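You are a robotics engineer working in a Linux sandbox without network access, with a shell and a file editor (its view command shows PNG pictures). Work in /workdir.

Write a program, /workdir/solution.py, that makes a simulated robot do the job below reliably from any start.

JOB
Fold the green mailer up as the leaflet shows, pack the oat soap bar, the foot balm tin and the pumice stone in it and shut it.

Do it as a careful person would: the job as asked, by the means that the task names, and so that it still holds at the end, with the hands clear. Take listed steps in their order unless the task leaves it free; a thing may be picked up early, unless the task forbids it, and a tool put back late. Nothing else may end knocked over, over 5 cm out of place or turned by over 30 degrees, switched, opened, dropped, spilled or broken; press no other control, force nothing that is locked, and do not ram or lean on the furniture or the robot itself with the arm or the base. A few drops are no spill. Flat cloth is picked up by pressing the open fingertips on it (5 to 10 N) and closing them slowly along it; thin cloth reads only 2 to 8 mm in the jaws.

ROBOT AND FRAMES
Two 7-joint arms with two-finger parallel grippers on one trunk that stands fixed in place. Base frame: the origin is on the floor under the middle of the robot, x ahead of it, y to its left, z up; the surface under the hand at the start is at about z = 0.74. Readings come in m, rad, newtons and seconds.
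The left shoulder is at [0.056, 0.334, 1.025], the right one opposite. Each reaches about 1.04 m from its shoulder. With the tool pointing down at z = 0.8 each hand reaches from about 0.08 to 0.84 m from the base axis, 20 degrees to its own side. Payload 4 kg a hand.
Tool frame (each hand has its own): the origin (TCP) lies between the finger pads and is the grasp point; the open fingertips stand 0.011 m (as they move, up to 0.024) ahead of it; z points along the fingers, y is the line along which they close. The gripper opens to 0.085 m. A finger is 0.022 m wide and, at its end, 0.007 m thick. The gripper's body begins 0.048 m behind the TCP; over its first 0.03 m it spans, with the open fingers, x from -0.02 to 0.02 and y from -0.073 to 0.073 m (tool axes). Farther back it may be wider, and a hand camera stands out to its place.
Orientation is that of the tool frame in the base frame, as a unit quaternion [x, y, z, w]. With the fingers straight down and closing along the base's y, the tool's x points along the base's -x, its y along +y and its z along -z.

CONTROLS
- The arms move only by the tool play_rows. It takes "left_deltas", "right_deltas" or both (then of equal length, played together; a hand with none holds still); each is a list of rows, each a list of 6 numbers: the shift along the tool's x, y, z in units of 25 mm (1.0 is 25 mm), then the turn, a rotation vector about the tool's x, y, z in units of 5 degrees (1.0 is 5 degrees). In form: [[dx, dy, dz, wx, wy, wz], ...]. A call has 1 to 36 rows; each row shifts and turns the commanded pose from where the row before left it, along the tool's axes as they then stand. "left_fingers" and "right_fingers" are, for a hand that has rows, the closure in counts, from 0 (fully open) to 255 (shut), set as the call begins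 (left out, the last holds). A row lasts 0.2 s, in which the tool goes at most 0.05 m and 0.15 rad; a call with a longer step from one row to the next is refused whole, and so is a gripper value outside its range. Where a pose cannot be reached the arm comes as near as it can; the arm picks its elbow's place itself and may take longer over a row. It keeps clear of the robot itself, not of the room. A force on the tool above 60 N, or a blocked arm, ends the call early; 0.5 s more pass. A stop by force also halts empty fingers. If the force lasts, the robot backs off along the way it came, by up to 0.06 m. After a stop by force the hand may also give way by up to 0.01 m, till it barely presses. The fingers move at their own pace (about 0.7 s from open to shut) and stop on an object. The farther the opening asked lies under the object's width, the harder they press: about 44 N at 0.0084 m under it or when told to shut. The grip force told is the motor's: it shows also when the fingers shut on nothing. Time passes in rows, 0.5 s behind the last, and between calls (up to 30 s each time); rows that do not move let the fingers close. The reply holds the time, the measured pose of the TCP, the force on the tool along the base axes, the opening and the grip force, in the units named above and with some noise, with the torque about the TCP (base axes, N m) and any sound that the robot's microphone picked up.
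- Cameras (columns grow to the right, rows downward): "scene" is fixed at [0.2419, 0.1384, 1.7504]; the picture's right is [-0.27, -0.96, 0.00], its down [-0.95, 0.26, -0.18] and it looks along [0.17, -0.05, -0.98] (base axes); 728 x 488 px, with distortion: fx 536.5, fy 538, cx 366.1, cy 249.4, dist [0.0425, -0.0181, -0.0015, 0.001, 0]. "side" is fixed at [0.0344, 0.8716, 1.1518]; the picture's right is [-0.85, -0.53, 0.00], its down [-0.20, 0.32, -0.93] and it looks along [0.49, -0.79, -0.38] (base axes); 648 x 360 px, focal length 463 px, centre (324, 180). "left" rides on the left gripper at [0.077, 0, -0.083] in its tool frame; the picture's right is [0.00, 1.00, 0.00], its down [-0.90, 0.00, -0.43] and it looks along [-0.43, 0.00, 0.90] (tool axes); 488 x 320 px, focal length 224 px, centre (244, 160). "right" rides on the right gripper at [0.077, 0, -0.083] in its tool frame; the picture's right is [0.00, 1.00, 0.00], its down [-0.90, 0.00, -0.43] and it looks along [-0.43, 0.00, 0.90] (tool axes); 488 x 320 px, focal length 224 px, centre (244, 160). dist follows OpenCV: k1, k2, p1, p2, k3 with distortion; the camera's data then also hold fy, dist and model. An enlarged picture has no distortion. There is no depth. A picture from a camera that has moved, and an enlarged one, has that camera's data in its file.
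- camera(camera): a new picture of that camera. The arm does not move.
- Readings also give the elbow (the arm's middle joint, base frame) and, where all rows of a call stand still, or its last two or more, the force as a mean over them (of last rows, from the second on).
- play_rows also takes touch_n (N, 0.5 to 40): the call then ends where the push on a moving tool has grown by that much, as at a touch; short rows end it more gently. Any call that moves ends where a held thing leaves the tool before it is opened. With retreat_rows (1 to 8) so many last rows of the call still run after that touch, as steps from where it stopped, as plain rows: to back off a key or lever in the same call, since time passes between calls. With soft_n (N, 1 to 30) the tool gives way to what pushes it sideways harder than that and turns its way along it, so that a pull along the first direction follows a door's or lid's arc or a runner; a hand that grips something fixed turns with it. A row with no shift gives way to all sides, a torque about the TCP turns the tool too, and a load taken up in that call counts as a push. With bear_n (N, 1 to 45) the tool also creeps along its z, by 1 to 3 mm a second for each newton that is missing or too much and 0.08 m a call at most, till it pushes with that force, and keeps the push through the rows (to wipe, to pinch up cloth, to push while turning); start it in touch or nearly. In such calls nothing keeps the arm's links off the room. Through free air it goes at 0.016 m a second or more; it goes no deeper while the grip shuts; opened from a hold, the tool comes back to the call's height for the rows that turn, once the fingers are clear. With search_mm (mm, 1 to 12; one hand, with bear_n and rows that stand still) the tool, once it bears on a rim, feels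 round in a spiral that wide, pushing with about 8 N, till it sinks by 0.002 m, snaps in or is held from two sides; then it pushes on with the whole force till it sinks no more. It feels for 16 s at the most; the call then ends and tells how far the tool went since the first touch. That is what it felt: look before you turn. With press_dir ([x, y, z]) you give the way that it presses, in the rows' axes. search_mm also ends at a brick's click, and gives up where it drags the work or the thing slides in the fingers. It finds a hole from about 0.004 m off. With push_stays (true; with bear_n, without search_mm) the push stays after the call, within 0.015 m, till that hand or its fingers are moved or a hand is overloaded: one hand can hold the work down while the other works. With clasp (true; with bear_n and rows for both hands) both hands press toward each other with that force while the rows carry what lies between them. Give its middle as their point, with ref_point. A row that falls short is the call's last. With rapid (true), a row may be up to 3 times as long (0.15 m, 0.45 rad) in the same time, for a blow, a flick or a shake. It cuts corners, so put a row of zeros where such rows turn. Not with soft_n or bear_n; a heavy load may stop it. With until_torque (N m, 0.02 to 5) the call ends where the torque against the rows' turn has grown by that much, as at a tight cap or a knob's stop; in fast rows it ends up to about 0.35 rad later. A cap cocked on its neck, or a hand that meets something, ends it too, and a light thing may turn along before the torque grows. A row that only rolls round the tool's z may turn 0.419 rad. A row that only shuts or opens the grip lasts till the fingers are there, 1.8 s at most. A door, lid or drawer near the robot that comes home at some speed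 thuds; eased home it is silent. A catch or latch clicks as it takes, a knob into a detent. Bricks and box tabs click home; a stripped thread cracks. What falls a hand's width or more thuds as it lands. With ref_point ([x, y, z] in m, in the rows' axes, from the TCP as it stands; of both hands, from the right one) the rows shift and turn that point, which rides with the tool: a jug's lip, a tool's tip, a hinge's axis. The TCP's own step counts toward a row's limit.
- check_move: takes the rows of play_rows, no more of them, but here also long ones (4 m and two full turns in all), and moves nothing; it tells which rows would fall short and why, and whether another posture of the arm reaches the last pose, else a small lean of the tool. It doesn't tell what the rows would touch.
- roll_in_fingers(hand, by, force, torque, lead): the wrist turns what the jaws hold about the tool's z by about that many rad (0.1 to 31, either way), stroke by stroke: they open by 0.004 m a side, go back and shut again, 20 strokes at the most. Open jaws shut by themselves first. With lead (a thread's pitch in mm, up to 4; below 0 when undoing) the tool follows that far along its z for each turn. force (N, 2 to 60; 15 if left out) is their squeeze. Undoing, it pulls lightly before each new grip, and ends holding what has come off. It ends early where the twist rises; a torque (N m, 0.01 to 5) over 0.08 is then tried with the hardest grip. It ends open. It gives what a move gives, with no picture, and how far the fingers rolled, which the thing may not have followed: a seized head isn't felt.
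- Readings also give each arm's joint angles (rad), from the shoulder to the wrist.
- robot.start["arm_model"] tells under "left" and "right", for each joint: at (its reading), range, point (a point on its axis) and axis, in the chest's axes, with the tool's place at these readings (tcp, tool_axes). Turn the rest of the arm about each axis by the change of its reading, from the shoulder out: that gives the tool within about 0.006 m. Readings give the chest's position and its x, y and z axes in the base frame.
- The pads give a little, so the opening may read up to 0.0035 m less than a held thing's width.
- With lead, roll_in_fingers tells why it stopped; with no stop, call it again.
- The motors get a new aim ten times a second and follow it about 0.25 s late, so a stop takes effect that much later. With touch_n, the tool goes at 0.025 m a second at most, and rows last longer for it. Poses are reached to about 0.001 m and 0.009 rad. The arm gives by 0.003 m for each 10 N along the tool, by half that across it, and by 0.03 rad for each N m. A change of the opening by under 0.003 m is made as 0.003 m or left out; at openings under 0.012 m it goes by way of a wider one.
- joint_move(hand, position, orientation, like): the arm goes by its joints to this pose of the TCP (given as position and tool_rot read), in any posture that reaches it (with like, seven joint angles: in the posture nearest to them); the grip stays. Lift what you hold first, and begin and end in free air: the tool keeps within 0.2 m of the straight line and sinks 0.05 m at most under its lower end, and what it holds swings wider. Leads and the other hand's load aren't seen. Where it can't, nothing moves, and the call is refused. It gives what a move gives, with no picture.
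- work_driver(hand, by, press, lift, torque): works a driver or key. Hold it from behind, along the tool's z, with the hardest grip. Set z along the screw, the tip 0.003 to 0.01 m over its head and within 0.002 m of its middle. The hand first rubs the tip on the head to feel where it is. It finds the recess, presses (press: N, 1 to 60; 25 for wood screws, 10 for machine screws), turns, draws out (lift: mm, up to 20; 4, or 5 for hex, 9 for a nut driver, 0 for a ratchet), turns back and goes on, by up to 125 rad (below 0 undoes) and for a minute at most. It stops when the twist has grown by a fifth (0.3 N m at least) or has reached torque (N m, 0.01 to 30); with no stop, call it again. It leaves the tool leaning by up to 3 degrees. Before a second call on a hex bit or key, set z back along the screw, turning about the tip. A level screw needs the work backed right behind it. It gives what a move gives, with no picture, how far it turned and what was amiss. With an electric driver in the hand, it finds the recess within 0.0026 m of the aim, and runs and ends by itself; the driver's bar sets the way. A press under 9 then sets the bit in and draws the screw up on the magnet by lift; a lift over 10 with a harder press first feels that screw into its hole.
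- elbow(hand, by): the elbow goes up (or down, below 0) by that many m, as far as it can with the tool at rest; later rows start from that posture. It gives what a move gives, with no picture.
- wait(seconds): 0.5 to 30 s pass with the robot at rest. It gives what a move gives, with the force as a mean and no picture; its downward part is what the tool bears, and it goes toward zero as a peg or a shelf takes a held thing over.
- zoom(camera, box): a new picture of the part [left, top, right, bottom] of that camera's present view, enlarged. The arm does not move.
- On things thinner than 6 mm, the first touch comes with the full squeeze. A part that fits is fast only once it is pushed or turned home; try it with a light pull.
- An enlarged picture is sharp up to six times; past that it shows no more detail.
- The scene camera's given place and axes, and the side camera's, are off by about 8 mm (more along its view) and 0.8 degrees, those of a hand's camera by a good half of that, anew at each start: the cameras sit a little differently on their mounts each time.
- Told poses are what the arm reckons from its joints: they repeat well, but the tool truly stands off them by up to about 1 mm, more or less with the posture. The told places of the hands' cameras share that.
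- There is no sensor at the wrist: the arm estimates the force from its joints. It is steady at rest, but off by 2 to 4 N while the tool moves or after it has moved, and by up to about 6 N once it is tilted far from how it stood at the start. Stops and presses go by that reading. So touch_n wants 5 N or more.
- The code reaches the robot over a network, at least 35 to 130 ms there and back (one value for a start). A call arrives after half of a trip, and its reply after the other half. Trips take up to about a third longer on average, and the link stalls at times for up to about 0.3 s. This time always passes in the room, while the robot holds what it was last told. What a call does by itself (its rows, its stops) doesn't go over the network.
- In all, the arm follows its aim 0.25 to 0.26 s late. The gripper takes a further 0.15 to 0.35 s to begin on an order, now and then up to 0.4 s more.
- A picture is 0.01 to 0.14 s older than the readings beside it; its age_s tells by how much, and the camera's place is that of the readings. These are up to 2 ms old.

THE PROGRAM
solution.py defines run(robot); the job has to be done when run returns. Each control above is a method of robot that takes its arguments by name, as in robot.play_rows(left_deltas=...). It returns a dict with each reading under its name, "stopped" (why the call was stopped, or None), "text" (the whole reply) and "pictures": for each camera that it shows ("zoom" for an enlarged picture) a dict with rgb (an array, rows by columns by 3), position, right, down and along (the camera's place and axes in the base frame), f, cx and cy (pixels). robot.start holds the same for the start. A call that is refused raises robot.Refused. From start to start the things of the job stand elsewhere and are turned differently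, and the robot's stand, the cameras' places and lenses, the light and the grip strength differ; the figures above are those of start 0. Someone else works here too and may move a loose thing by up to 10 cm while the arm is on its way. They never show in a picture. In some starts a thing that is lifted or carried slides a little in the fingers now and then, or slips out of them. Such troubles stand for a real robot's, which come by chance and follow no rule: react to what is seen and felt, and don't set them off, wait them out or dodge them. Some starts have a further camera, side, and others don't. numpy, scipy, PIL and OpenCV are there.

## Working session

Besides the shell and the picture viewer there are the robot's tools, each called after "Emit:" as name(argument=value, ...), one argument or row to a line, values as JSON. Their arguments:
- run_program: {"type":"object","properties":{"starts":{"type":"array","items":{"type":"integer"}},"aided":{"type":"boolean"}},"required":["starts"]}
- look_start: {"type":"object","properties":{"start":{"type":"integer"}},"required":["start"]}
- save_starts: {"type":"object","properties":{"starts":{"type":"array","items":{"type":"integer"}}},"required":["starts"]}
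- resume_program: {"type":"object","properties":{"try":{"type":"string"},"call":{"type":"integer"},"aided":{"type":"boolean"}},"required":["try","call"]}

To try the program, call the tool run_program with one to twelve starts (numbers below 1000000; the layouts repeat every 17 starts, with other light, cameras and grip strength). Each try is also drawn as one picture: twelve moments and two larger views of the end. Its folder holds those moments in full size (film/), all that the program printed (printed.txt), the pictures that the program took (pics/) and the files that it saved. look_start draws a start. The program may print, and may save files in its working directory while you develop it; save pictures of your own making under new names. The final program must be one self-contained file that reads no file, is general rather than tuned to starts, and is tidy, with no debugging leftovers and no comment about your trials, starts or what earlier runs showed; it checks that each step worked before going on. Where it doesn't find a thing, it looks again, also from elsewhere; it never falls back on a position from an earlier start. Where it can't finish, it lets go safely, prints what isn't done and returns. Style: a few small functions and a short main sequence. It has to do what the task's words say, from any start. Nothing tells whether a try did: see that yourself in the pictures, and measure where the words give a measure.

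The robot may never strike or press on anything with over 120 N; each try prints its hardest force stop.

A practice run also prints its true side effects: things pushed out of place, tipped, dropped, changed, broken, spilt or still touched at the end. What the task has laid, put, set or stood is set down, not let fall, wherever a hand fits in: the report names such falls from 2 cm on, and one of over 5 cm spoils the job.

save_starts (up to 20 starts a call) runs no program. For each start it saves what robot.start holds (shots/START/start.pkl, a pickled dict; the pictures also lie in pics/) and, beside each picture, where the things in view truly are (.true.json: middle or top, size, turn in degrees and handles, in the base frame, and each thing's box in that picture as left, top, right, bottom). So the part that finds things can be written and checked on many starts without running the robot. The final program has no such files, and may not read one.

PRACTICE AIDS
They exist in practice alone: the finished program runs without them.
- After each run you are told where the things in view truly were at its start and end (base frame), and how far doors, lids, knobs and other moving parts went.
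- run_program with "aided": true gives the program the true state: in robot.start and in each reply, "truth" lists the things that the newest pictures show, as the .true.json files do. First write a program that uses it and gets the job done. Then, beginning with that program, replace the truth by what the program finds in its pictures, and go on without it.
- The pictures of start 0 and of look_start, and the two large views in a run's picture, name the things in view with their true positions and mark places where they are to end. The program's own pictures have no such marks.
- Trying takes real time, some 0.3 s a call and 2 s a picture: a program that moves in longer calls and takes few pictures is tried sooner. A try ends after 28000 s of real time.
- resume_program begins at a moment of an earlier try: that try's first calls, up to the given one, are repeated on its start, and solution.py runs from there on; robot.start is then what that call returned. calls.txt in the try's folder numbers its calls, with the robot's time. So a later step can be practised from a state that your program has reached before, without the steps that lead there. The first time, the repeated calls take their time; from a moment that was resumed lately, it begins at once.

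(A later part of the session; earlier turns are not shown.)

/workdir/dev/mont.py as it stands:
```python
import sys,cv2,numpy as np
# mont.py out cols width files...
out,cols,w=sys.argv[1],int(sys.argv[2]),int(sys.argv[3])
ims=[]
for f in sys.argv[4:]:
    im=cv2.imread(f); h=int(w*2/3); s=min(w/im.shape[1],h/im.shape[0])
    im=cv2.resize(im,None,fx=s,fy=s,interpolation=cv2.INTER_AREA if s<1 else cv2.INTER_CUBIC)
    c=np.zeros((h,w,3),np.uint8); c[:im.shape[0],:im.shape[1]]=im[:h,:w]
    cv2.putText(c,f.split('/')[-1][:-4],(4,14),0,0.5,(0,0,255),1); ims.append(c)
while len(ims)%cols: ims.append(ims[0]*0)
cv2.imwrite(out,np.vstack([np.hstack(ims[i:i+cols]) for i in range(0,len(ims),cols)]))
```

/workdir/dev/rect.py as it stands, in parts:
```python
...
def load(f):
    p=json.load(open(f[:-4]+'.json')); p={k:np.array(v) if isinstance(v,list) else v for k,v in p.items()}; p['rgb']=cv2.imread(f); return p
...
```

View /workdir/runs/014_start0/film.png

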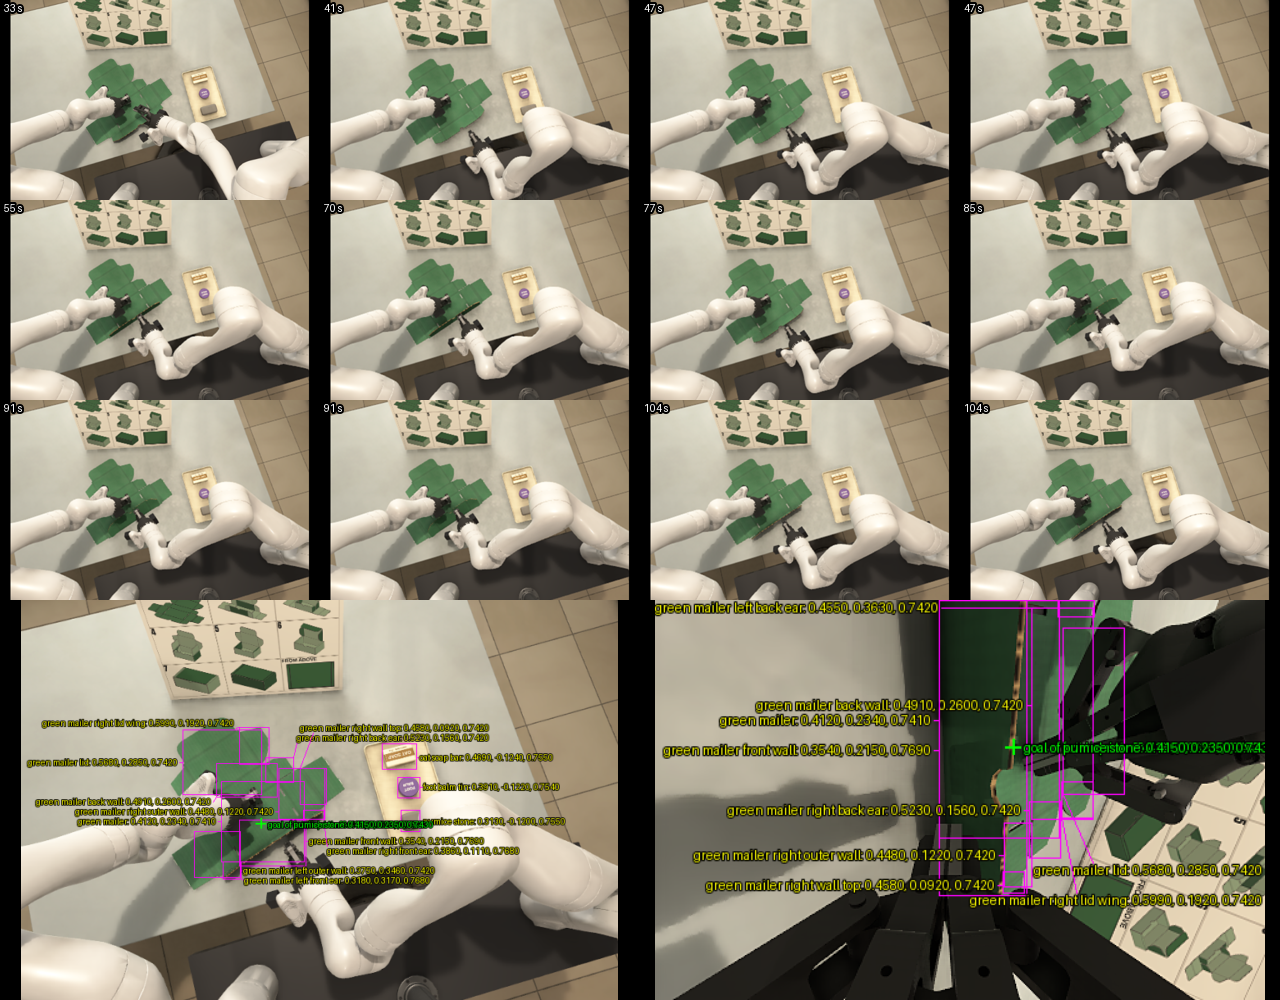

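```bash
cd /workdir; ls; ls dev runs; cat dev/lib1.py; cat dev/e6.py; cat dev/e7.py; cat dev/last.sh
```

```text
dev
pics
runs
shots
solution.py
start0
dev:
a.png
b.png
e1.py
e2.py
e3.py
e4.py
e5.py
e6.py
e7.py
geo.py
last.sh
lib0.py
lib1.py
m1.png
m2.png
mont.py
rect.png
rect.py

runs:
002_start3
003_start3
004_start0
005_start0
006_start0
007_start0
008_start0
009_start0
010_start0
011_start0
012_start0
013_start0
014_start0
import numpy as np, cv2, json
from scipy.spatial.transform import Rotation as Rot
np.set_printoptions(precision=1,suppress=True,linewidth=200)
def rot(axis,deg):
    a={'x':[1,0,0],'y':[0,1,0],'z':[0,0,1]}[axis] if isinstance(axis,str) else axis
    return Rot.from_rotvec(np.array(a,float)/np.linalg.norm(a)*np.radians(deg)).as_matrix()
DOWN=np.diag([-1.,1,-1])
def tiplen(gap):  # mm
    return 11+np.sqrt(57.5**2-(37-(85-gap)/2)**2)-44
def counts(gap): return int(np.clip(round(255*(1-gap/85)),0,255))
class Bot:
    def __init__(s,robot):
        s.robot=robot; s.r=robot.start; s.n=0
        s.cmd={h:s.meas(h) for h in('left','right')}
        s.gap={h:s.r[h+'_finger_gap']*1000 for h in('left','right')}
        s.T={}
        s.o=np.zeros(3); s.B=np.eye(3)
        s.note(s.r)
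    def note(s,r):
        for t in r.get('truth',[]) or []: s.T[t['name'].replace('green mailer ','')]=t
    def call(s,name,**k):
        s.n+=1
        r=getattr(s.robot,name)(**k); s.note(r)
        if 'left_position' in r: s.r=r
        if name not in('zoom','camera'):
            for l in r['text'].split('\n'):
                if not l.startswith(('t:','left_','right_','chest','left joints allow','right joints allow')): print(f'   >{s.n}',l[:400])
        return r
    def frame(s):
        t=s.T['green mailer']; s.o=np.array(t['centre'][:2]+[0.74])*1000; s.B=rot('z',t['yaw'])
    def meas(s,h):
        return np.array(s.r[h+'_position'])*1000, Rot.from_quat(s.r[h+'_tool_rot']).as_matrix()
    def local(s,h,pt=(0,0,0)):
        p,R=s.meas(h); return s.B.T@(p+R@np.array(pt)-s.o)
    def force(s,h): return s.B.T@np.array(s.r.get(h+'_mean force',s.r[h+'_force']))
    def W(s,p,R,pt=(0,0,0)):
        R=s.B@R; return s.o+s.B@np.array(p,float)-R@np.array(pt,float),R
    def rows(s,h,way,step,ang):
        p0,R0=s.cmd[h]; out=[]
        for p1,R1 in way:
            rv=Rot.from_matrix(R0.T@R1).as_rotvec()
            n=max(1,int(np.ceil(max(np.linalg.norm(p1-p0)/step,np.degrees(np.linalg.norm(rv))/ang)-1e-6)))
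            R=R0
            for i in range(n):
                out.append([float(v) for v in list(R.T@(p1-p0)/n/25)+list(rv/n/np.radians(5))]); R=R@Rot.from_rotvec(rv/n).as_matrix()
            p0,R0=p1,R1
        s.cmd[h]=(p0,R0)
        return out
    def play(s,left=None,right=None,lg=None,rg=None,step=35,ang=7.5,still=0,**k):
        rows={}
        for h,w,g in(('left',left,lg),('right',right,rg)):
            if w is not None or g is not None: rows[h]=s.rows(h,w or [s.cmd[h]],step,ang)
        n=max(len(v) for v in rows.values())+still
        for h in rows: rows[h]+=[[0]*6]*(n-len(rows[h]))
        for i in range(0,n,36):
            a={h+'_deltas':v[i:i+36] for h,v in rows.items()}
            for h,g in(('left',lg),('right',rg)):
                if g is not None and i==0: a[h+'_fingers']=counts(g); s.gap[h]=g
            r=s.call('play_rows',**a,**k)
            if r['stopped'] or 'short' in r['text']:
                for h in rows: s.cmd[h]=s.meas(h)
                break
        if 'bear_n' in k:
            for h in rows: s.cmd[h]=s.meas(h)
        return r
    def show(s,tag='',hs=('left','right')):
        o=f'[{s.n}] {tag:14s}'
        for h in hs:
            g=s.r[h+'_finger_gap']*1000
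            o+=f" {h[0]} tip{s.local(h,(0,0,tiplen(g)))} err{s.B.T@(s.meas(h)[0]-s.cmd[h][0])} F{s.force(h)} g{g:.1f}/{s.r[h+'_gripper_force']:.0f} T{s.B.T@np.array(s.r[h+'_wrist_torque'])*100}"
        print(o)
    def angles(s,r=None):
        r=r or s.r
        o=[]
        for t in r.get('truth',[]):
            n=t['name'].replace('green mailer ','')
            if 'now' in t and abs(t['now'])>0.5: o.append(f"{n}={t['now']:.1f}")
            if n=='green mailer': o.append(f"BOX {s.B.T@(np.array(t['centre'])*1000-s.o)} yaw{t['yaw']} tilt{t['tilt']}")
        print('      ',', '.join(o))
    def look(s,cam='scene',c=(0,0,20),half=200):
        p=s.robot.start['pictures'][cam] if cam in s.robot.start.get('pictures',{}) else None
        if p is None:
            if not hasattr(s,'cams'): s.cams={}
            if cam not in s.cams: s.cams[cam]=s.call('camera',camera=cam)['pictures'][cam]
            p=s.cams[cam]
        d=(s.o+s.B@np.array(c))/1000-p['position']; z=d@p['along']
        u,v=p['cx']+p['f']*(d@p['right'])/z,p['cy']+p['f']*(d@p['down'])/z
        H,W=p['rgb'].shape[:2]; w=min(p['f']*half/1000/z,W/2-1); hh=w*H/W
        u=np.clip(u,w,W-w); v=np.clip(v,hh,H-hh)
        r=s.call('zoom',camera=cam,box=[int(u-w),int(v-hh),int(u+w),int(v+hh)]); s.angles(r); return r
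    def split(s,R,h):
        """world rotation -> (yaw in -35..325, lean rotvec)"""
        z=R[:,2]; ax=np.cross([0,0,-1],z); a=np.arctan2(np.linalg.norm(ax),-z[2])
        lv=ax/max(np.linalg.norm(ax),1e-9)*a
        Y=Rot.from_rotvec(-lv).as_matrix()@R@DOWN.T
        lo=-35 if h=='left' else -305
        return (np.degrees(np.arctan2(Y[1,0],Y[0,0]))-lo)%360+lo,lv
    def sweep(s,h,p1,R1,start=None):
        p0,R0=start or s.cmd[h]; y0,l0=s.split(R0,h); y1,l1=s.split(R1,h)
        n=max(1,int(np.ceil(max(np.linalg.norm(p1-p0)/40,(abs(y1-y0)+np.degrees(np.linalg.norm(l1-l0)))/7.4))))
        return [(p0+(p1-p0)*t,Rot.from_rotvec(l0+(l1-l0)*t).as_matrix()@rot('z',y0+(y1-y0)*t)@DOWN) for t in np.arange(1,n+1)/n]
def run(robot):
    b=Bot(robot); b.frame(); H=['right']
    tip=(0,0,24.2)
    RL=rot('y',-30)@rot('z',270)@DOWN
    b.play(left=b.sweep('left',*b.W((25,40,150),RL,tip))+[b.W((25,40,15),RL,tip)],lg=0,step=45)
    b.play(left=[b.W((25,40,-7),RL,tip)],step=3,still=3); b.show('L press',['left'])
    # reference: the pad's tip corner on the -x_b side
    def P(y,z,th,ro,yaw=0): return b.W((20,y,z),rot('z',yaw)@rot('x',th)@rot('y',ro)@DOWN,(9,-42.5,11))
    b.play(right=b.sweep('right',*P(-120,200,4,0))+[P(-120,10,4,0)],rg=85)
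    b.play(right=[P(-120,-2,4,0)],step=3,still=3); b.show('R down',H)
    b.play(right=[P(-101,-1,4,0,-2)],step=3,still=3); b.show('R in',H)
    b.look('side',(30,-90,20),80)
    def arc(a,pre,th,ro,yaw=0): 
        r=58-pre; return P(-54-r*np.cos(np.radians(a)),r*np.sin(np.radians(a)),th,ro,yaw)
    b.play(right=[arc(6,11,4,0,-2),arc(10,11,4,8,-2),arc(14,11,4,20,-2)],step=3,ang=5,still=3); b.show('R roll',H); b.look('side',(30,-90,20),80)
    b.play(right=[arc(15,11,20,20,0),arc(17,11,40,20,3)],step=3,ang=5,still=3); b.show('R tilt',H); b.look('side',(30,-90,20),80)
    for a in (25,35,45,60):
        b.play(right=[arc(a,14,45,20,3)],step=4,still=3); b.show(f'R {a}',H); b.look('side',(30,-70,30),100)
    b.play(right=[P(-125,25,45,20,3)],step=8,still=3); b.show(f'R off',H); b.look('side',(30,-70,30),100)
def run(robot):
    b=Bot(robot); b.call('camera',camera='side'); b.frame(); H=['right']
    def P(a,r,th):
        a=np.radians(a); return b.W((25,-54-r*np.cos(a)-1.5*np.sin(a),1.5+r*np.sin(a)-1.5*np.cos(a)),rot('x',th)@DOWN,(0,6.5,24.2))
    b.play(right=[P(20,80,45)],rg=0,still=2); b.angles()
    b.play(right=[P(16,52,45)],step=8)
    prev=16
    for a,w in ((60,0),(80,0),(100,0),(100,10),(100,0),(120,0),(135,0),(150,0)):
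        b.play(right=[P(x,50,45) for x in np.linspace(prev,a,9)[1:]],step=10,still=2); b.show(f'R {a}',H); b.angles()
        if w: b.call('wait',seconds=w)
        prev=max(16,a*0.45-10)
        b.play(right=[P(x,50,45) for x in np.linspace(a,prev,7)[1:]],step=15,still=2); b.angles()
    b.call('wait',seconds=10); b.angles()
#!/bin/bash
# last.sh [cols] [width] [selection regex] : montage of the last run's pictures
d=$(ls -d /workdir/runs/* | tail -1); echo $d
python3 /workdir/dev/mont.py /workdir/dev/a.png ${1:-3} ${2:-600} $(ls $d/pics/*.png | grep -v '/000_' | grep -E "${3:-.}" | tail -${4:-12})
```

View /workdir/start0/pics/000_scene.png

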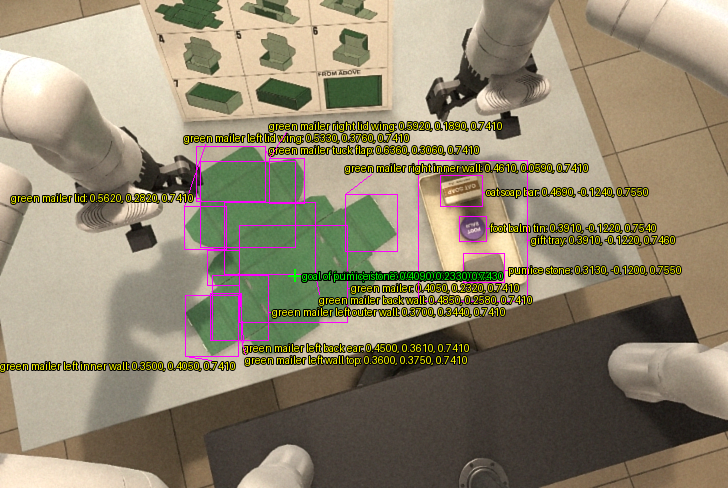

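View /workdir/dev/rect.png

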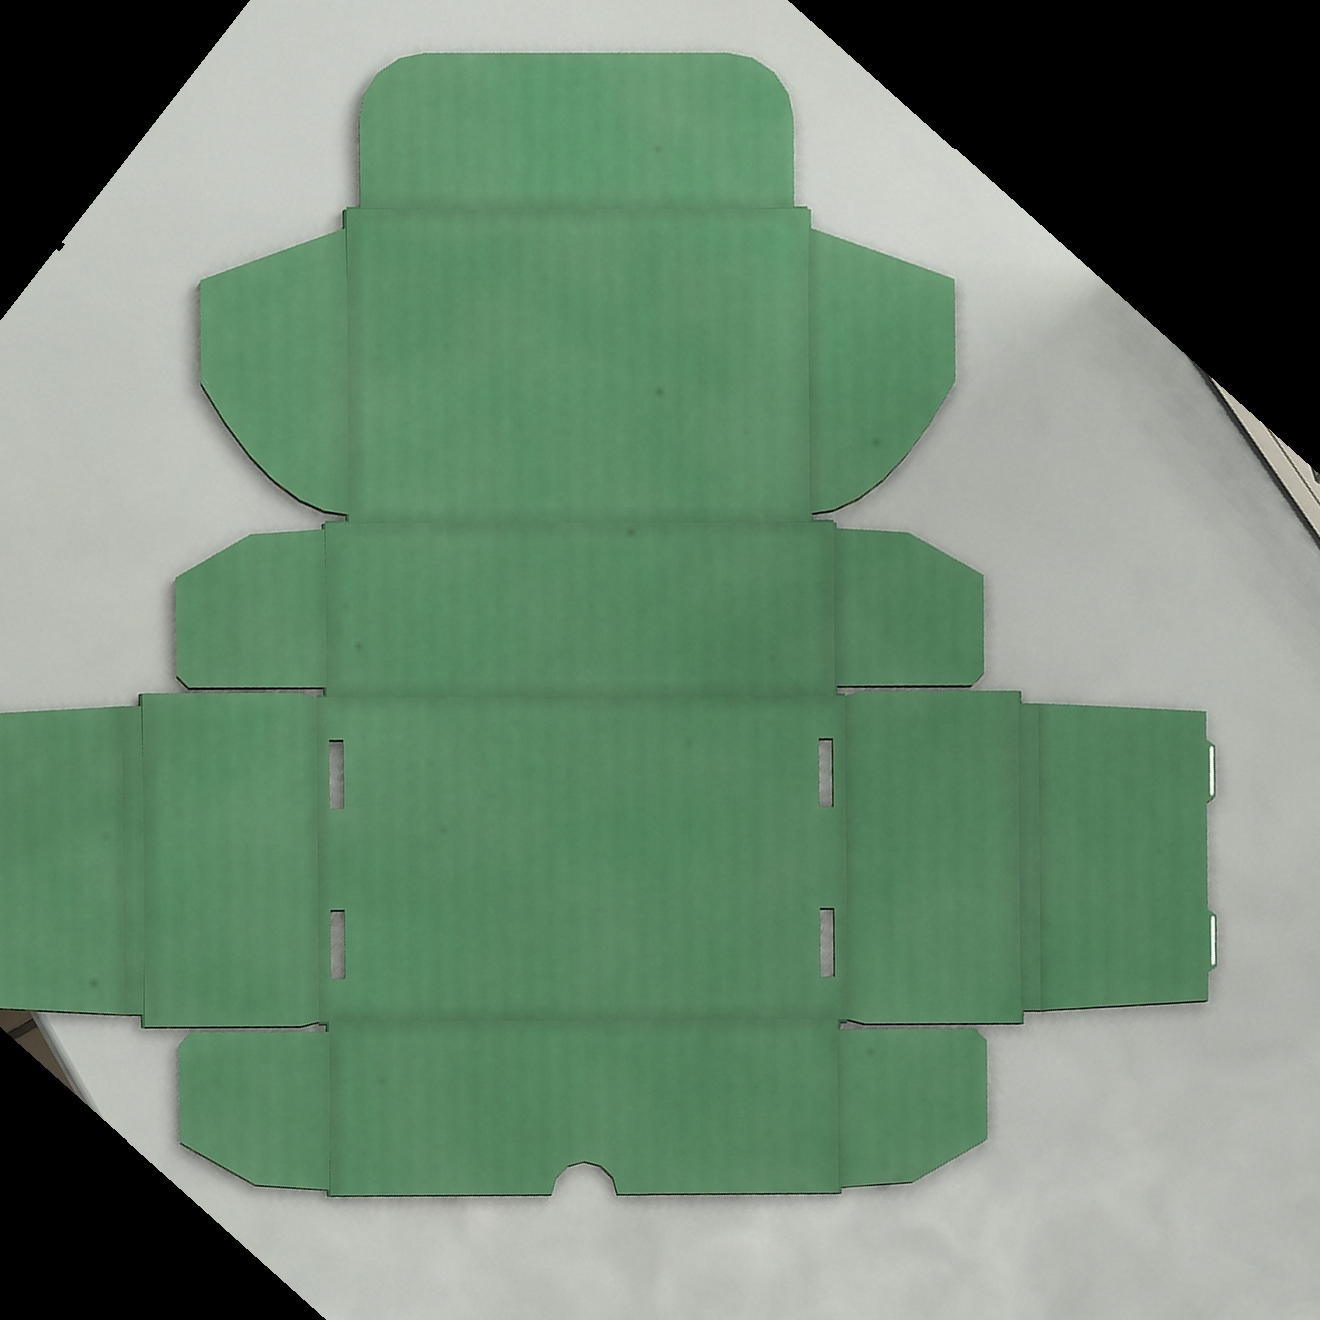

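```bash
cd /workdir; ls runs/014_start0 runs/014_start0/film runs/002_start3/pics runs/003_start3/pics; cat runs/014_start0/printed.txt | head -60; cat runs/014_start0/calls.txt | cut -c1-150 | head -40
```

```text
runs/002_start3/pics:
000_left.json
000_left.png
000_right.json
000_right.png
000_scene.json
000_scene.png
000_side.json
000_side.png
001_zoom.json
001_zoom.png
002_zoom.json
002_zoom.png
003_zoom.json
003_zoom.png
004_zoom.json
004_zoom.png

runs/003_start3/pics:
000_left.json
000_left.png
000_right.json
000_right.png
000_scene.json
000_scene.png
000_side.json
000_side.png
002_zoom.json
002_zoom.png
003_zoom.json
003_zoom.png
004_zoom.json
004_zoom.png
005_zoom.json
005_zoom.png
006_zoom.json
006_zoom.png
007_zoom.json
007_zoom.png
008_zoom.json
008_zoom.png
009_zoom.json
009_zoom.png
010_zoom.json
010_zoom.png
011_zoom.json
011_zoom.png
012_zoom.json
012_zoom.png
013_zoom.json
013_zoom.png
014_scene.json
014_scene.png
015_side.json
015_side.png

runs/014_start0:
calls.txt
film
film.png
pics
printed.txt
solution.py

runs/014_start0/film:
00_33s.png
01_41s.png
02_47s.png
03_47s.png
04_55s.png
05_70s.png
06_77s.png
07_85s.png
08_91s.png
09_91s.png
10_104s.png
11_104s.png
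       BOX [0. 0. 1.] yaw-72.0 tilt0, front wall=22.8
[4] R 60           r tip[ 24.7 -88.3  39.5] err[-0.4 -3.4  0.1] F[ 1.8 -5.8  3.5] g0.0/34 T[-21.7  30.2 -18. ]
       BOX [0. 0. 1.] yaw-72.0 tilt0, front wall=55.8
       BOX [0. 0. 1.] yaw-72.0 tilt0, front wall=19.3
[6] R 80           r tip[ 24.5 -70.7  46.8] err[-0.5 -1.9  1. ] F[ 0.1 -3.5  2.5] g0.0/34 T[-15.3  17.6 -11. ]
       BOX [0. 0. 1.] yaw-72.0 tilt0, front wall=76.5
       BOX [0. 0. 1.] yaw-72.0 tilt0, front wall=30.1
[8] R 100          r tip[ 24.4 -52.7  47.3] err[-0.7 -1.2  1. ] F[-2.1 -3.   2. ] g0.0/34 T[ -5.1   0.6 -17. ]
       BOX [0. 0. 1.] yaw-72.0 tilt0, front wall=96.5
       BOX [0. 0. 1.] yaw-72.0 tilt0, front wall=47.8
[10] R 100          r tip[ 25.  -52.1  46.5] err[-0.  -0.6  0.2] F[ 0.6 -3.   0.3] g0.0/33 T[-33.3  10.8 -19. ]
       BOX [0. 0. 1.] yaw-72.0 tilt0, front wall=97.5
       BOX [0. 0. 1.] yaw-72.0 tilt0, front wall=54.7
[13] R 100          r tip[ 25.1 -51.9  46.7] err[ 0.1 -0.5  0.4] F[-1.1 -2.1  1.7] g0.0/34 T[ -7.6   5.6 -20. ]
       BOX [0. 0. 1.] yaw-72.0 tilt0, front wall=97.6
       BOX [0. 0. 1.] yaw-72.0 tilt0, front wall=40.2
[15] R 120          r tip[ 24.8 -35.3  41.7] err[-0.3 -0.4  0.8] F[-2.4 -2.6  2.6] g0.0/34 T[ 10.8  -2.4 -21. ]
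       BOX [0. 0. 1.] yaw-72.0 tilt0, front wall=117.8
       BOX [0. 0. 1.] yaw-72.0 tilt0, front wall=61.8
[17] R 135          r tip[ 24.8 -24.3  34.2] err[-0.2  0.   1. ] F[-0.6 -0.9  3.4] g0.0/34 T[-17.9  22.6  -3. ]
       BOX [0. 0. 1.] yaw-72.0 tilt0, front wall=133.8
       BOX [0. 0. 1.] yaw-72.0 tilt0, front wall=68.7
[19] R 150          r tip[ 25.2 -18.9  28.6] err[ 0.1 -2.9  5.4] F[ 2.7 -8.7 13. ] g0.0/34 T[-24.7   1.7 -20. ]
       BOX [0. 0. 1.] yaw-72.0 tilt0, front wall=144.0, right front ear=-19.3, left front ear=-19.3
       BOX [0. 0. 1.] yaw-72.0 tilt0, front wall=76.2, right front ear=-6.0, left front ear=-6.0
       BOX [0. 0. 1.] yaw-72.0 tilt0, front wall=76.2, right front ear=-6.0, left front ear=-6.0
1 7.6 s play_rows
2 10.4 s play_rows
3 14.4 s play_rows
4 16.5 s play_rows
5 19.1 s play_rows
6 19.3 s zoom
7 21.9 s play_rows
8 22.0 s zoom
9 25.5 s play_rows
10 25.6 s zoom
11 27.5 s play_rows
12 27.6 s zoom
13 29.3 s play_rows
14 29.4 s zoom
15 31.1 s play_rows
16 31.2 s zoom
17 33.0 s play_rows
18 33.2 s zoom
19 35.8 s play_rows
20 36.1 s camera
21 40.7 s play_rows
22 42.2 s play_rows
23 44.9 s play_rows
24 47.1 s play_rows
25 49.8 s play_rows
26 52.0 s play_rows
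27 54.6 s play_rows
28 56.9 s play_rows
29 59.5 s play_rows
30 70.2 s wait
31 72.4 s play_rows
32 75.0 s play_rows
33 77.3 s play_rows
34 79.9 s play_rows
35 82.1 s play_rows
36 84.8 s play_rows
37 87.0 s play_rows
38 91.3 s play_rows
39 93.5 s play_rows
40 104.1 s wait
```

```bash
cd /workdir; python3 dev/mont.py dev/a.png 2 728 runs/002_start3/pics/00[1-4]_zoom.png; ls runs/003_start3/pics/*zoom.png | head -3; cat runs/003_start3/printed.txt | head -30
```

```text
runs/003_start3/pics/002_zoom.png
runs/003_start3/pics/003_zoom.png
runs/003_start3/pics/004_zoom.png
```

View /workdir/dev/a.png

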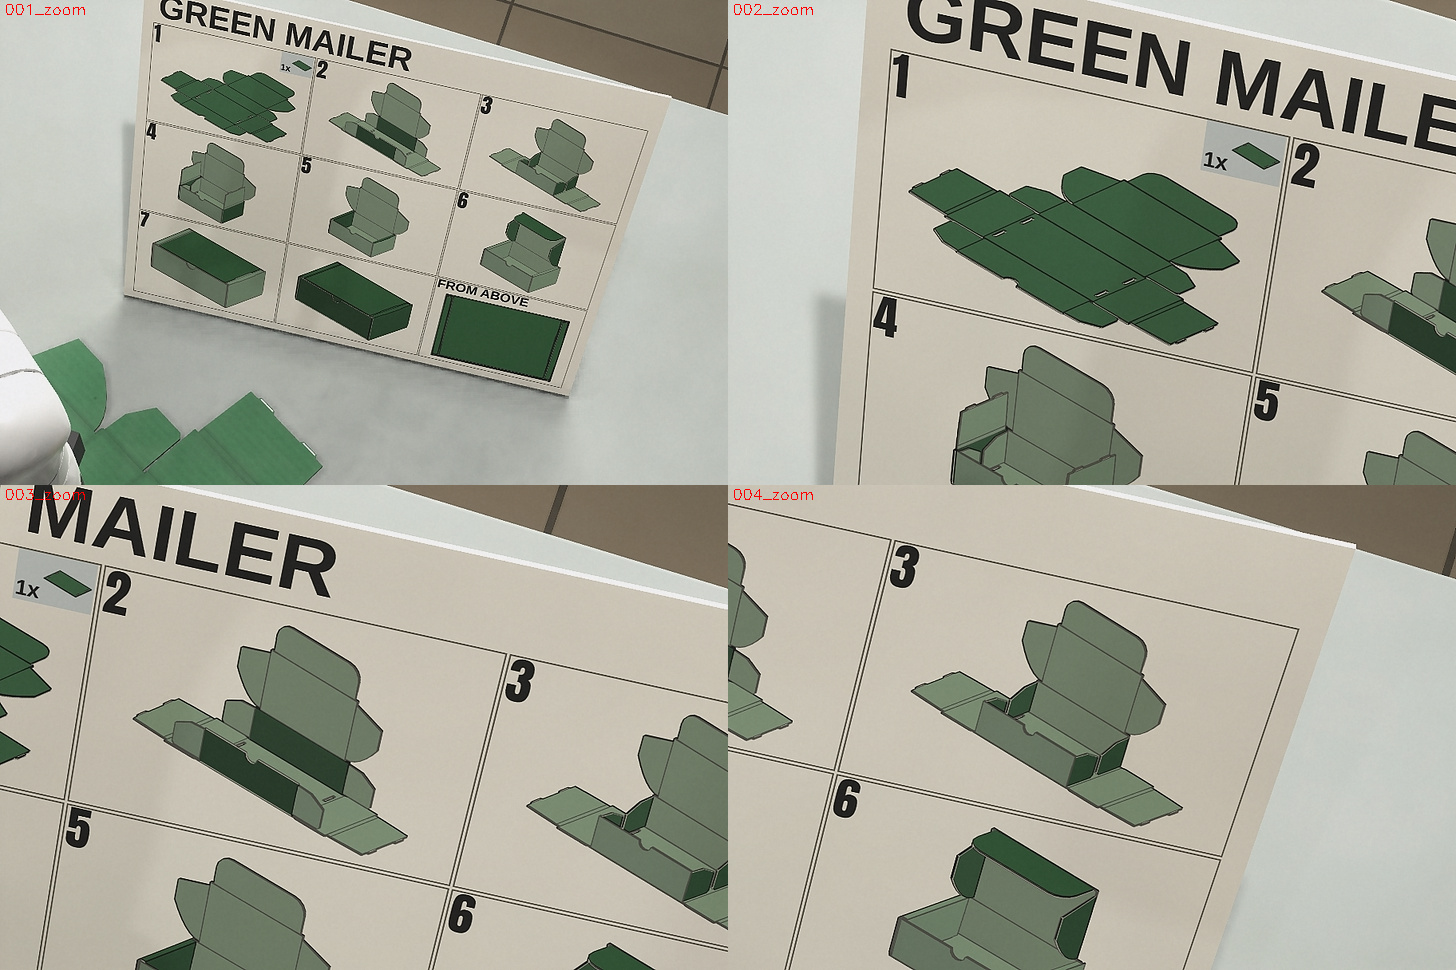

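```bash
cd /workdir; python3 - <<'E'
import json,pickle,numpy as np
d=json.load(open('shots/0/pics/000_scene.true.json'))
print(type(d), d.keys() if isinstance(d,dict) else len(d))
L=d if isinstance(d,list) else d['things']
for t in L: print({k:v for k,v in t.items() if k not in('box',)})
s=pickle.load(open('shots/0/start.pkl','rb')); print(s.keys()); print(s['arm_model'])
E
cat dev/geo.py
```

```text
<class 'dict'> dict_keys(['time_s', 'things'])
{'name': 'green mailer', 'centre': [0.405, 0.232, 0.741], 'size': [0.176, 0.108, 0.003], 'yaw': -72.0, 'tilt': 0, 'foot_top_z': [0.74, 0.743]}
{'name': 'oat soap bar', 'centre': [0.469, -0.124, 0.755], 'size': [0.072, 0.044, 0.023], 'yaw': 89.0, 'tilt': 0, 'foot_top_z': [0.744, 0.767]}
{'name': 'green mailer inside', 'top': [0.409, 0.233, 0.743], 'size': [0.132, 0.081], 'yaw': -72.0}
{'name': 'foot balm tin', 'centre': [0.391, -0.122, 0.754], 'size': [0.048, 0.048, 0.021], 'yaw': 89.0, 'tilt': 0, 'foot_top_z': [0.744, 0.765]}
{'name': 'pumice stone', 'centre': [0.313, -0.12, 0.755], 'size': [0.074, 0.04, 0.022], 'yaw': 89.0, 'tilt': 0, 'foot_top_z': [0.744, 0.766]}
{'name': 'green mailer left lid wing', 'centre': [0.533, 0.376, 0.741], 'handles': [[0.537, 0.398, 0.741]], 'moves': 'turns', 'axis': [0.95, 0.3, 0.0], 'pivot': [0.537, 0.355, 0.741], 'now': 0.0, 'shut_open': [90.0, 0.0]}
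{'name': 'green mailer left back ear', 'centre': [0.45, 0.361, 0.741], 'handles': [[0.441, 0.377, 0.741]], 'moves': 'turns', 'axis': [0.95, 0.3, 0.0], 'pivot': [0.459, 0.339, 0.741], 'now': 0.0, 'shut_open': [90.0, 0.0]}
{'name': 'green mailer lid', 'centre': [0.562, 0.282, 0.741], 'moves': 'turns', 'axis': [0.3, -0.95, 0.0], 'pivot': [0.512, 0.266, 0.741], 'now': -0.0, 'shut_open': [90.0, 0.0]}
{'name': 'gift tray', 'centre': [0.391, -0.122, 0.746], 'size': [0.15, 0.25, 0.013], 'yaw': 89.0, 'tilt': 0, 'foot_top_z': [0.74, 0.753]}
{'name': 'green mailer back wall', 'centre': [0.485, 0.258, 0.741], 'moves': 'turns', 'axis': [0.3, -0.95, 0.0], 'pivot': [0.457, 0.249, 0.741], 'now': -0.0, 'shut_open': [90.0, 0.0]}
{'name': 'green mailer tuck flap', 'centre': [0.636, 0.306, 0.741], 'handles': [[0.653, 0.311, 0.741]], 'moves': 'turns', 'axis': [0.3, -0.95, 0.0], 'pivot': [0.612, 0.298, 0.741], 'now': -0.0, 'shut_open': [90.0, 0.0]}
{'name': 'green mailer left outer wall', 'centre': [0.37, 0.344, 0.741], 'moves': 'turns', 'axis': [0.95, 0.3, 0.0], 'pivot': [0.378, 0.316, 0.741], 'now': -0.0, 'shut_open': [90.0, 0.0]}
{'name': 'green mailer left wall top', 'centre': [0.36, 0.375, 0.741], 'moves': 'turns', 'axis': [0.95, 0.3, 0.0], 'pivot': [0.361, 0.372, 0.741], 'now': 0.0, 'shut_open': [90.0, 0.0]}
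{'name': 'green mailer right inner wall', 'centre': [0.461, 0.059, 0.741], 'handles': [[0.467, 0.039, 0.741]], 'moves': 'turns', 'axis': [-0.95, -0.3, 0.0], 'pivot': [0.452, 0.086, 0.741], 'now': 0.0, 'shut_open': [90.0, 0.0]}
{'name': 'green mailer left inner wall', 'centre': [0.35, 0.405, 0.741], 'handles': [[0.344, 0.425, 0.741]], 'moves': 'turns', 'axis': [0.95, 0.3, 0.0], 'pivot': [0.359, 0.378, 0.741], 'now': 0.0, 'shut_open': [90.0, 0.0]}
{'name': 'green mailer right lid wing', 'centre': [0.592, 0.189, 0.741], 'handles': [[0.609, 0.173, 0.741]], 'moves': 'turns', 'axis': [-0.95, -0.3, 0.0], 'pivot': [0.584, 0.208, 0.741], 'now': 0.0, 'shut_open': [90.0, 0.0]}
dict_keys(['stopped', 'text', 't', 'left_position', 'left_tool_rot', 'left_force', 'left_wrist_torque', 'left_finger_gap', 'left_gripper_force', 'left_joint angles', 'left_elbow', 'right_position', 'right_tool_rot', 'right_force', 'right_wrist_torque', 'right_finger_gap', 'right_gripper_force', 'right_joint angles', 'right_elbow', 'chest position', 'chest axes', 'pictures', 'arm_model'])
{'left': {'at': [-0.76341, 0.67841, -1.28962, 1.43361, 0.64926, 1.50482, 2.63946], 'range': [[-3.05433, 3.05433], [-2.19911, 2.19911], [-3.05433, 3.05433], [0.03491, 2.53073], [-3.05433, 3.05433], [-2.04204, 2.04204], [-3.05433, 3.05433]], 'point': [[0.06, 0.33, -0.1284], [0.0563, 0.3339, 0.0], [0.1473, 0.4298, 0.1638], [0.2404, 0.5165, 0.3314], [0.4205, 0.4118, 0.3215], [0.5131, 0.3608, 0.3145], [0.513, 0.3607, 0.147]], 'axis': [[0.0, 0.0, -1.0], [-0.6914, 0.7225, 0.0], [0.4534, 0.4339, 0.7786], [0.3485, 0.7177, -0.6029], [0.8746, -0.4803, -0.0661], [0.4814, 0.8765, 0.0004], [0.0, 0.0005, -1.0]], 'slides': [False, False, False, False, False, False, False], 'tcp': [0.513, 0.3608, 0.005], 'tool_axes': [[-1.0, 0.0001, 0.0], [0.0001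, 1.0, 0.0005], [0.0, 0.0005, -1.0]]}, 'right': {'at': [0.11973, 0.59097, -0.56566, 1.24093, 0.3077, 1.39399, 2.48011], 'range': [[-3.05433, 3.05433], [-2.19911, 2.19911], [-3.05433, 3.05433], [0.03491, 2.53073], [-3.05433, 3.05433], [-2.04204, 2.04204], [-3.05433, 3.05433]], 'point': [[0.06, -0.33, -0.1284], [0.0606, -0.3353, 0.0], [0.1778, -0.3277, 0.1747], [0.2907, -0.3086, 0.3513], [0.4492, -0.1777, 0.3165], [0.5314, -0.1136, 0.2979], [0.5312, -0.1134, 0.1304]], 'axis': [[0.0, 0.0, 1.0], [-0.1195, 0.9928, 0.0], [-0.5531, -0.0666, -0.8304], [-0.5428, 0.785, 0.2986], [-0.7771, -0.6042, 0.176], [-0.6138, 0.7895, 0.0004], [0.0003, -0.0002, 1.0]], 'slides': [False, False, False, False, False, False, False], 'tcp': [0.5312, -0.1133, -0.0116], 'tool_axes': [[-1.0, 0.0007, 0.0003], [0.0007, 1.0, 0.0002], [-0.0003, 0.0002, -1.0]]}}
import json,glob,numpy as np,collections
A=collections.defaultdict(list)
for s in range(17):
    T={}
    for f in glob.glob(f'shots/{s}/pics/*.true.json'):
        for t in json.load(open(f))['things']: T[t['name']]=t
    c=np.array(T['green mailer']['centre'][:2]); 
    # better yaw from far parts
    a=np.radians(T['green mailer']['yaw']); R=np.array([[np.cos(a),-np.sin(a)],[np.sin(a),np.cos(a)]])
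    for n,t in T.items():
        if 'pivot' in t:
            A[n].append(np.r_[(np.array(t['pivot'][:2])-c)@R,(np.array(t['centre'][:2])-c)@R,(np.array(t.get('handles',[[np.nan]*3])[0][:2])-c)@R])
    A['inside'].append(np.r_[(np.array(T['green mailer inside']['top'][:2])-c)@R])
np.set_printoptions(precision=1,suppress=True)
for n in sorted(A): print(f'{n:35s}',len(A[n]),np.mean(A[n],0)*1000)
```

```bash
cd /workdir; cat > dev/maps.py <<'E'
import json,pickle,glob,numpy as np,cv2
ims=[]
for s in range(17):
    st=pickle.load(open(f'shots/{s}/start.pkl','rb')); p=st['pictures']['scene']
    T={}
    for f in glob.glob(f'shots/{s}/pics/*.true.json'):
        for t in json.load(open(f))['things']: T[t['name']]=t
    k=3.2
    X,Y=np.meshgrid(1.0-np.arange(300)*k/1000,0.7-np.arange(370)*k/1000,indexing='ij')
    P=np.stack([X,Y,np.full_like(X,0.74)],-1)-np.array(p['position'])
    z=P@np.array(p['along']); u=P@np.array(p['right'])/z; v=P@np.array(p['down'])/z
    d=p.get('dist',[0]*5); r2=u*u+v*v; g=1+d[0]*r2+d[1]*r2*r2
    im=cv2.remap(p['rgb'],(u*g*p['f']+p['cx']).astype('f4'),(v*g*p.get('fy',p['f'])+p['cy']).astype('f4'),1)[:,:,::-1].copy()
    m=T['green mailer']
    cv2.putText(im,f"{s}: {m['centre'][0]:.2f},{m['centre'][1]:.2f} {m['yaw']:.0f}",(3,15),0,0.5,(0,0,255),1)
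    for y in(.334,-.334): cv2.circle(im,(int((0.7-y)*1000/k),int((1-.056)*1000/k)),5,(255,0,0),-1)
    ims.append(im); print(s,m['centre'],m['yaw'],T.get('gift tray',{}).get('centre'),T.get('gift tray',{}).get('yaw'),[n for n in T if 'mailer' not in n])
ims+= [np.zeros_like(ims[0])]*3
cv2.imwrite('dev/maps.png',np.vstack([np.hstack(ims[i:i+5]) for i in range(0,20,5)]))
E
python3 dev/maps.py
```

```text
0 [0.405, 0.232, 0.741] -72.0 [0.391, -0.122, 0.746] 89.0 ['oat soap bar', 'foot balm tin', 'pumice stone', 'gift tray']
1 [0.368, 0.275, 0.741] -120.0 [0.413, -0.032, 0.746] -109.0 ['oat soap bar', 'foot balm tin', 'pumice stone', 'gift tray']
2 [0.327, 0.173, 0.741] -98.0 [0.437, -0.129, 0.746] -71.0 ['oat soap bar', 'foot balm tin', 'pumice stone', 'gift tray']
3 [0.559, 0.158, 0.741] -29.0 None None ['oat soap bar', 'foot balm tin', 'pumice stone']
4 [0.497, 0.214, 0.741] -51.0 [0.443, -0.048, 0.746] 79.0 ['oat soap bar', 'foot balm tin', 'pumice stone', 'gift tray']
5 [0.368, 0.102, 0.741] -68.0 [0.391, -0.218, 0.746] -98.0 ['oat soap bar', 'foot balm tin', 'pumice stone', 'gift tray']
6 [0.388, 0.148, 0.741] -100.0 [0.438, -0.16, 0.746] 95.0 ['oat soap bar', 'foot balm tin', 'pumice stone', 'gift tray']
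7 [0.377, 0.326, 0.741] -72.0 None None ['oat soap bar', 'foot balm tin', 'pumice stone']
8 [0.476, 0.163, 0.741] -70.0 [0.485, -0.135, 0.746] 87.0 ['oat soap bar', 'foot balm tin', 'pumice stone', 'gift tray']
9 [0.391, 0.302, 0.741] -108.0 [0.466, -0.113, 0.746] 138.0 ['oat soap bar', 'foot balm tin', 'pumice stone', 'gift tray']
10 [0.488, 0.269, 0.741] -62.0 None None ['oat soap bar', 'foot balm tin', 'pumice stone']
11 [0.39, 0.211, 0.741] -80.0 None None ['oat soap bar', 'foot balm tin', 'pumice stone']
12 [0.434, 0.226, 0.741] -168.0 [0.455, -0.176, 0.746] -115.0 ['oat soap bar', 'foot balm tin', 'pumice stone', 'gift tray']
13 [0.481, 0.254, 0.741] -138.0 [0.522, -0.088, 0.746] -75.0 ['oat soap bar', 'foot balm tin', 'pumice stone', 'gift tray']
14 [0.361, 0.229, 0.741] -84.0 [0.393, -0.125, 0.746] -68.0 ['oat soap bar', 'foot balm tin', 'pumice stone', 'gift tray']
15 [0.396, 0.28, 0.741] -67.0 [0.421, -0.069, 0.746] -77.0 ['oat soap bar', 'foot balm tin', 'pumice stone', 'gift tray']
16 [0.405, 0.209, 0.741] -48.0 [0.408, -0.065, 0.746] -97.0 ['oat soap bar', 'foot balm tin', 'pumice stone', 'gift tray']
```

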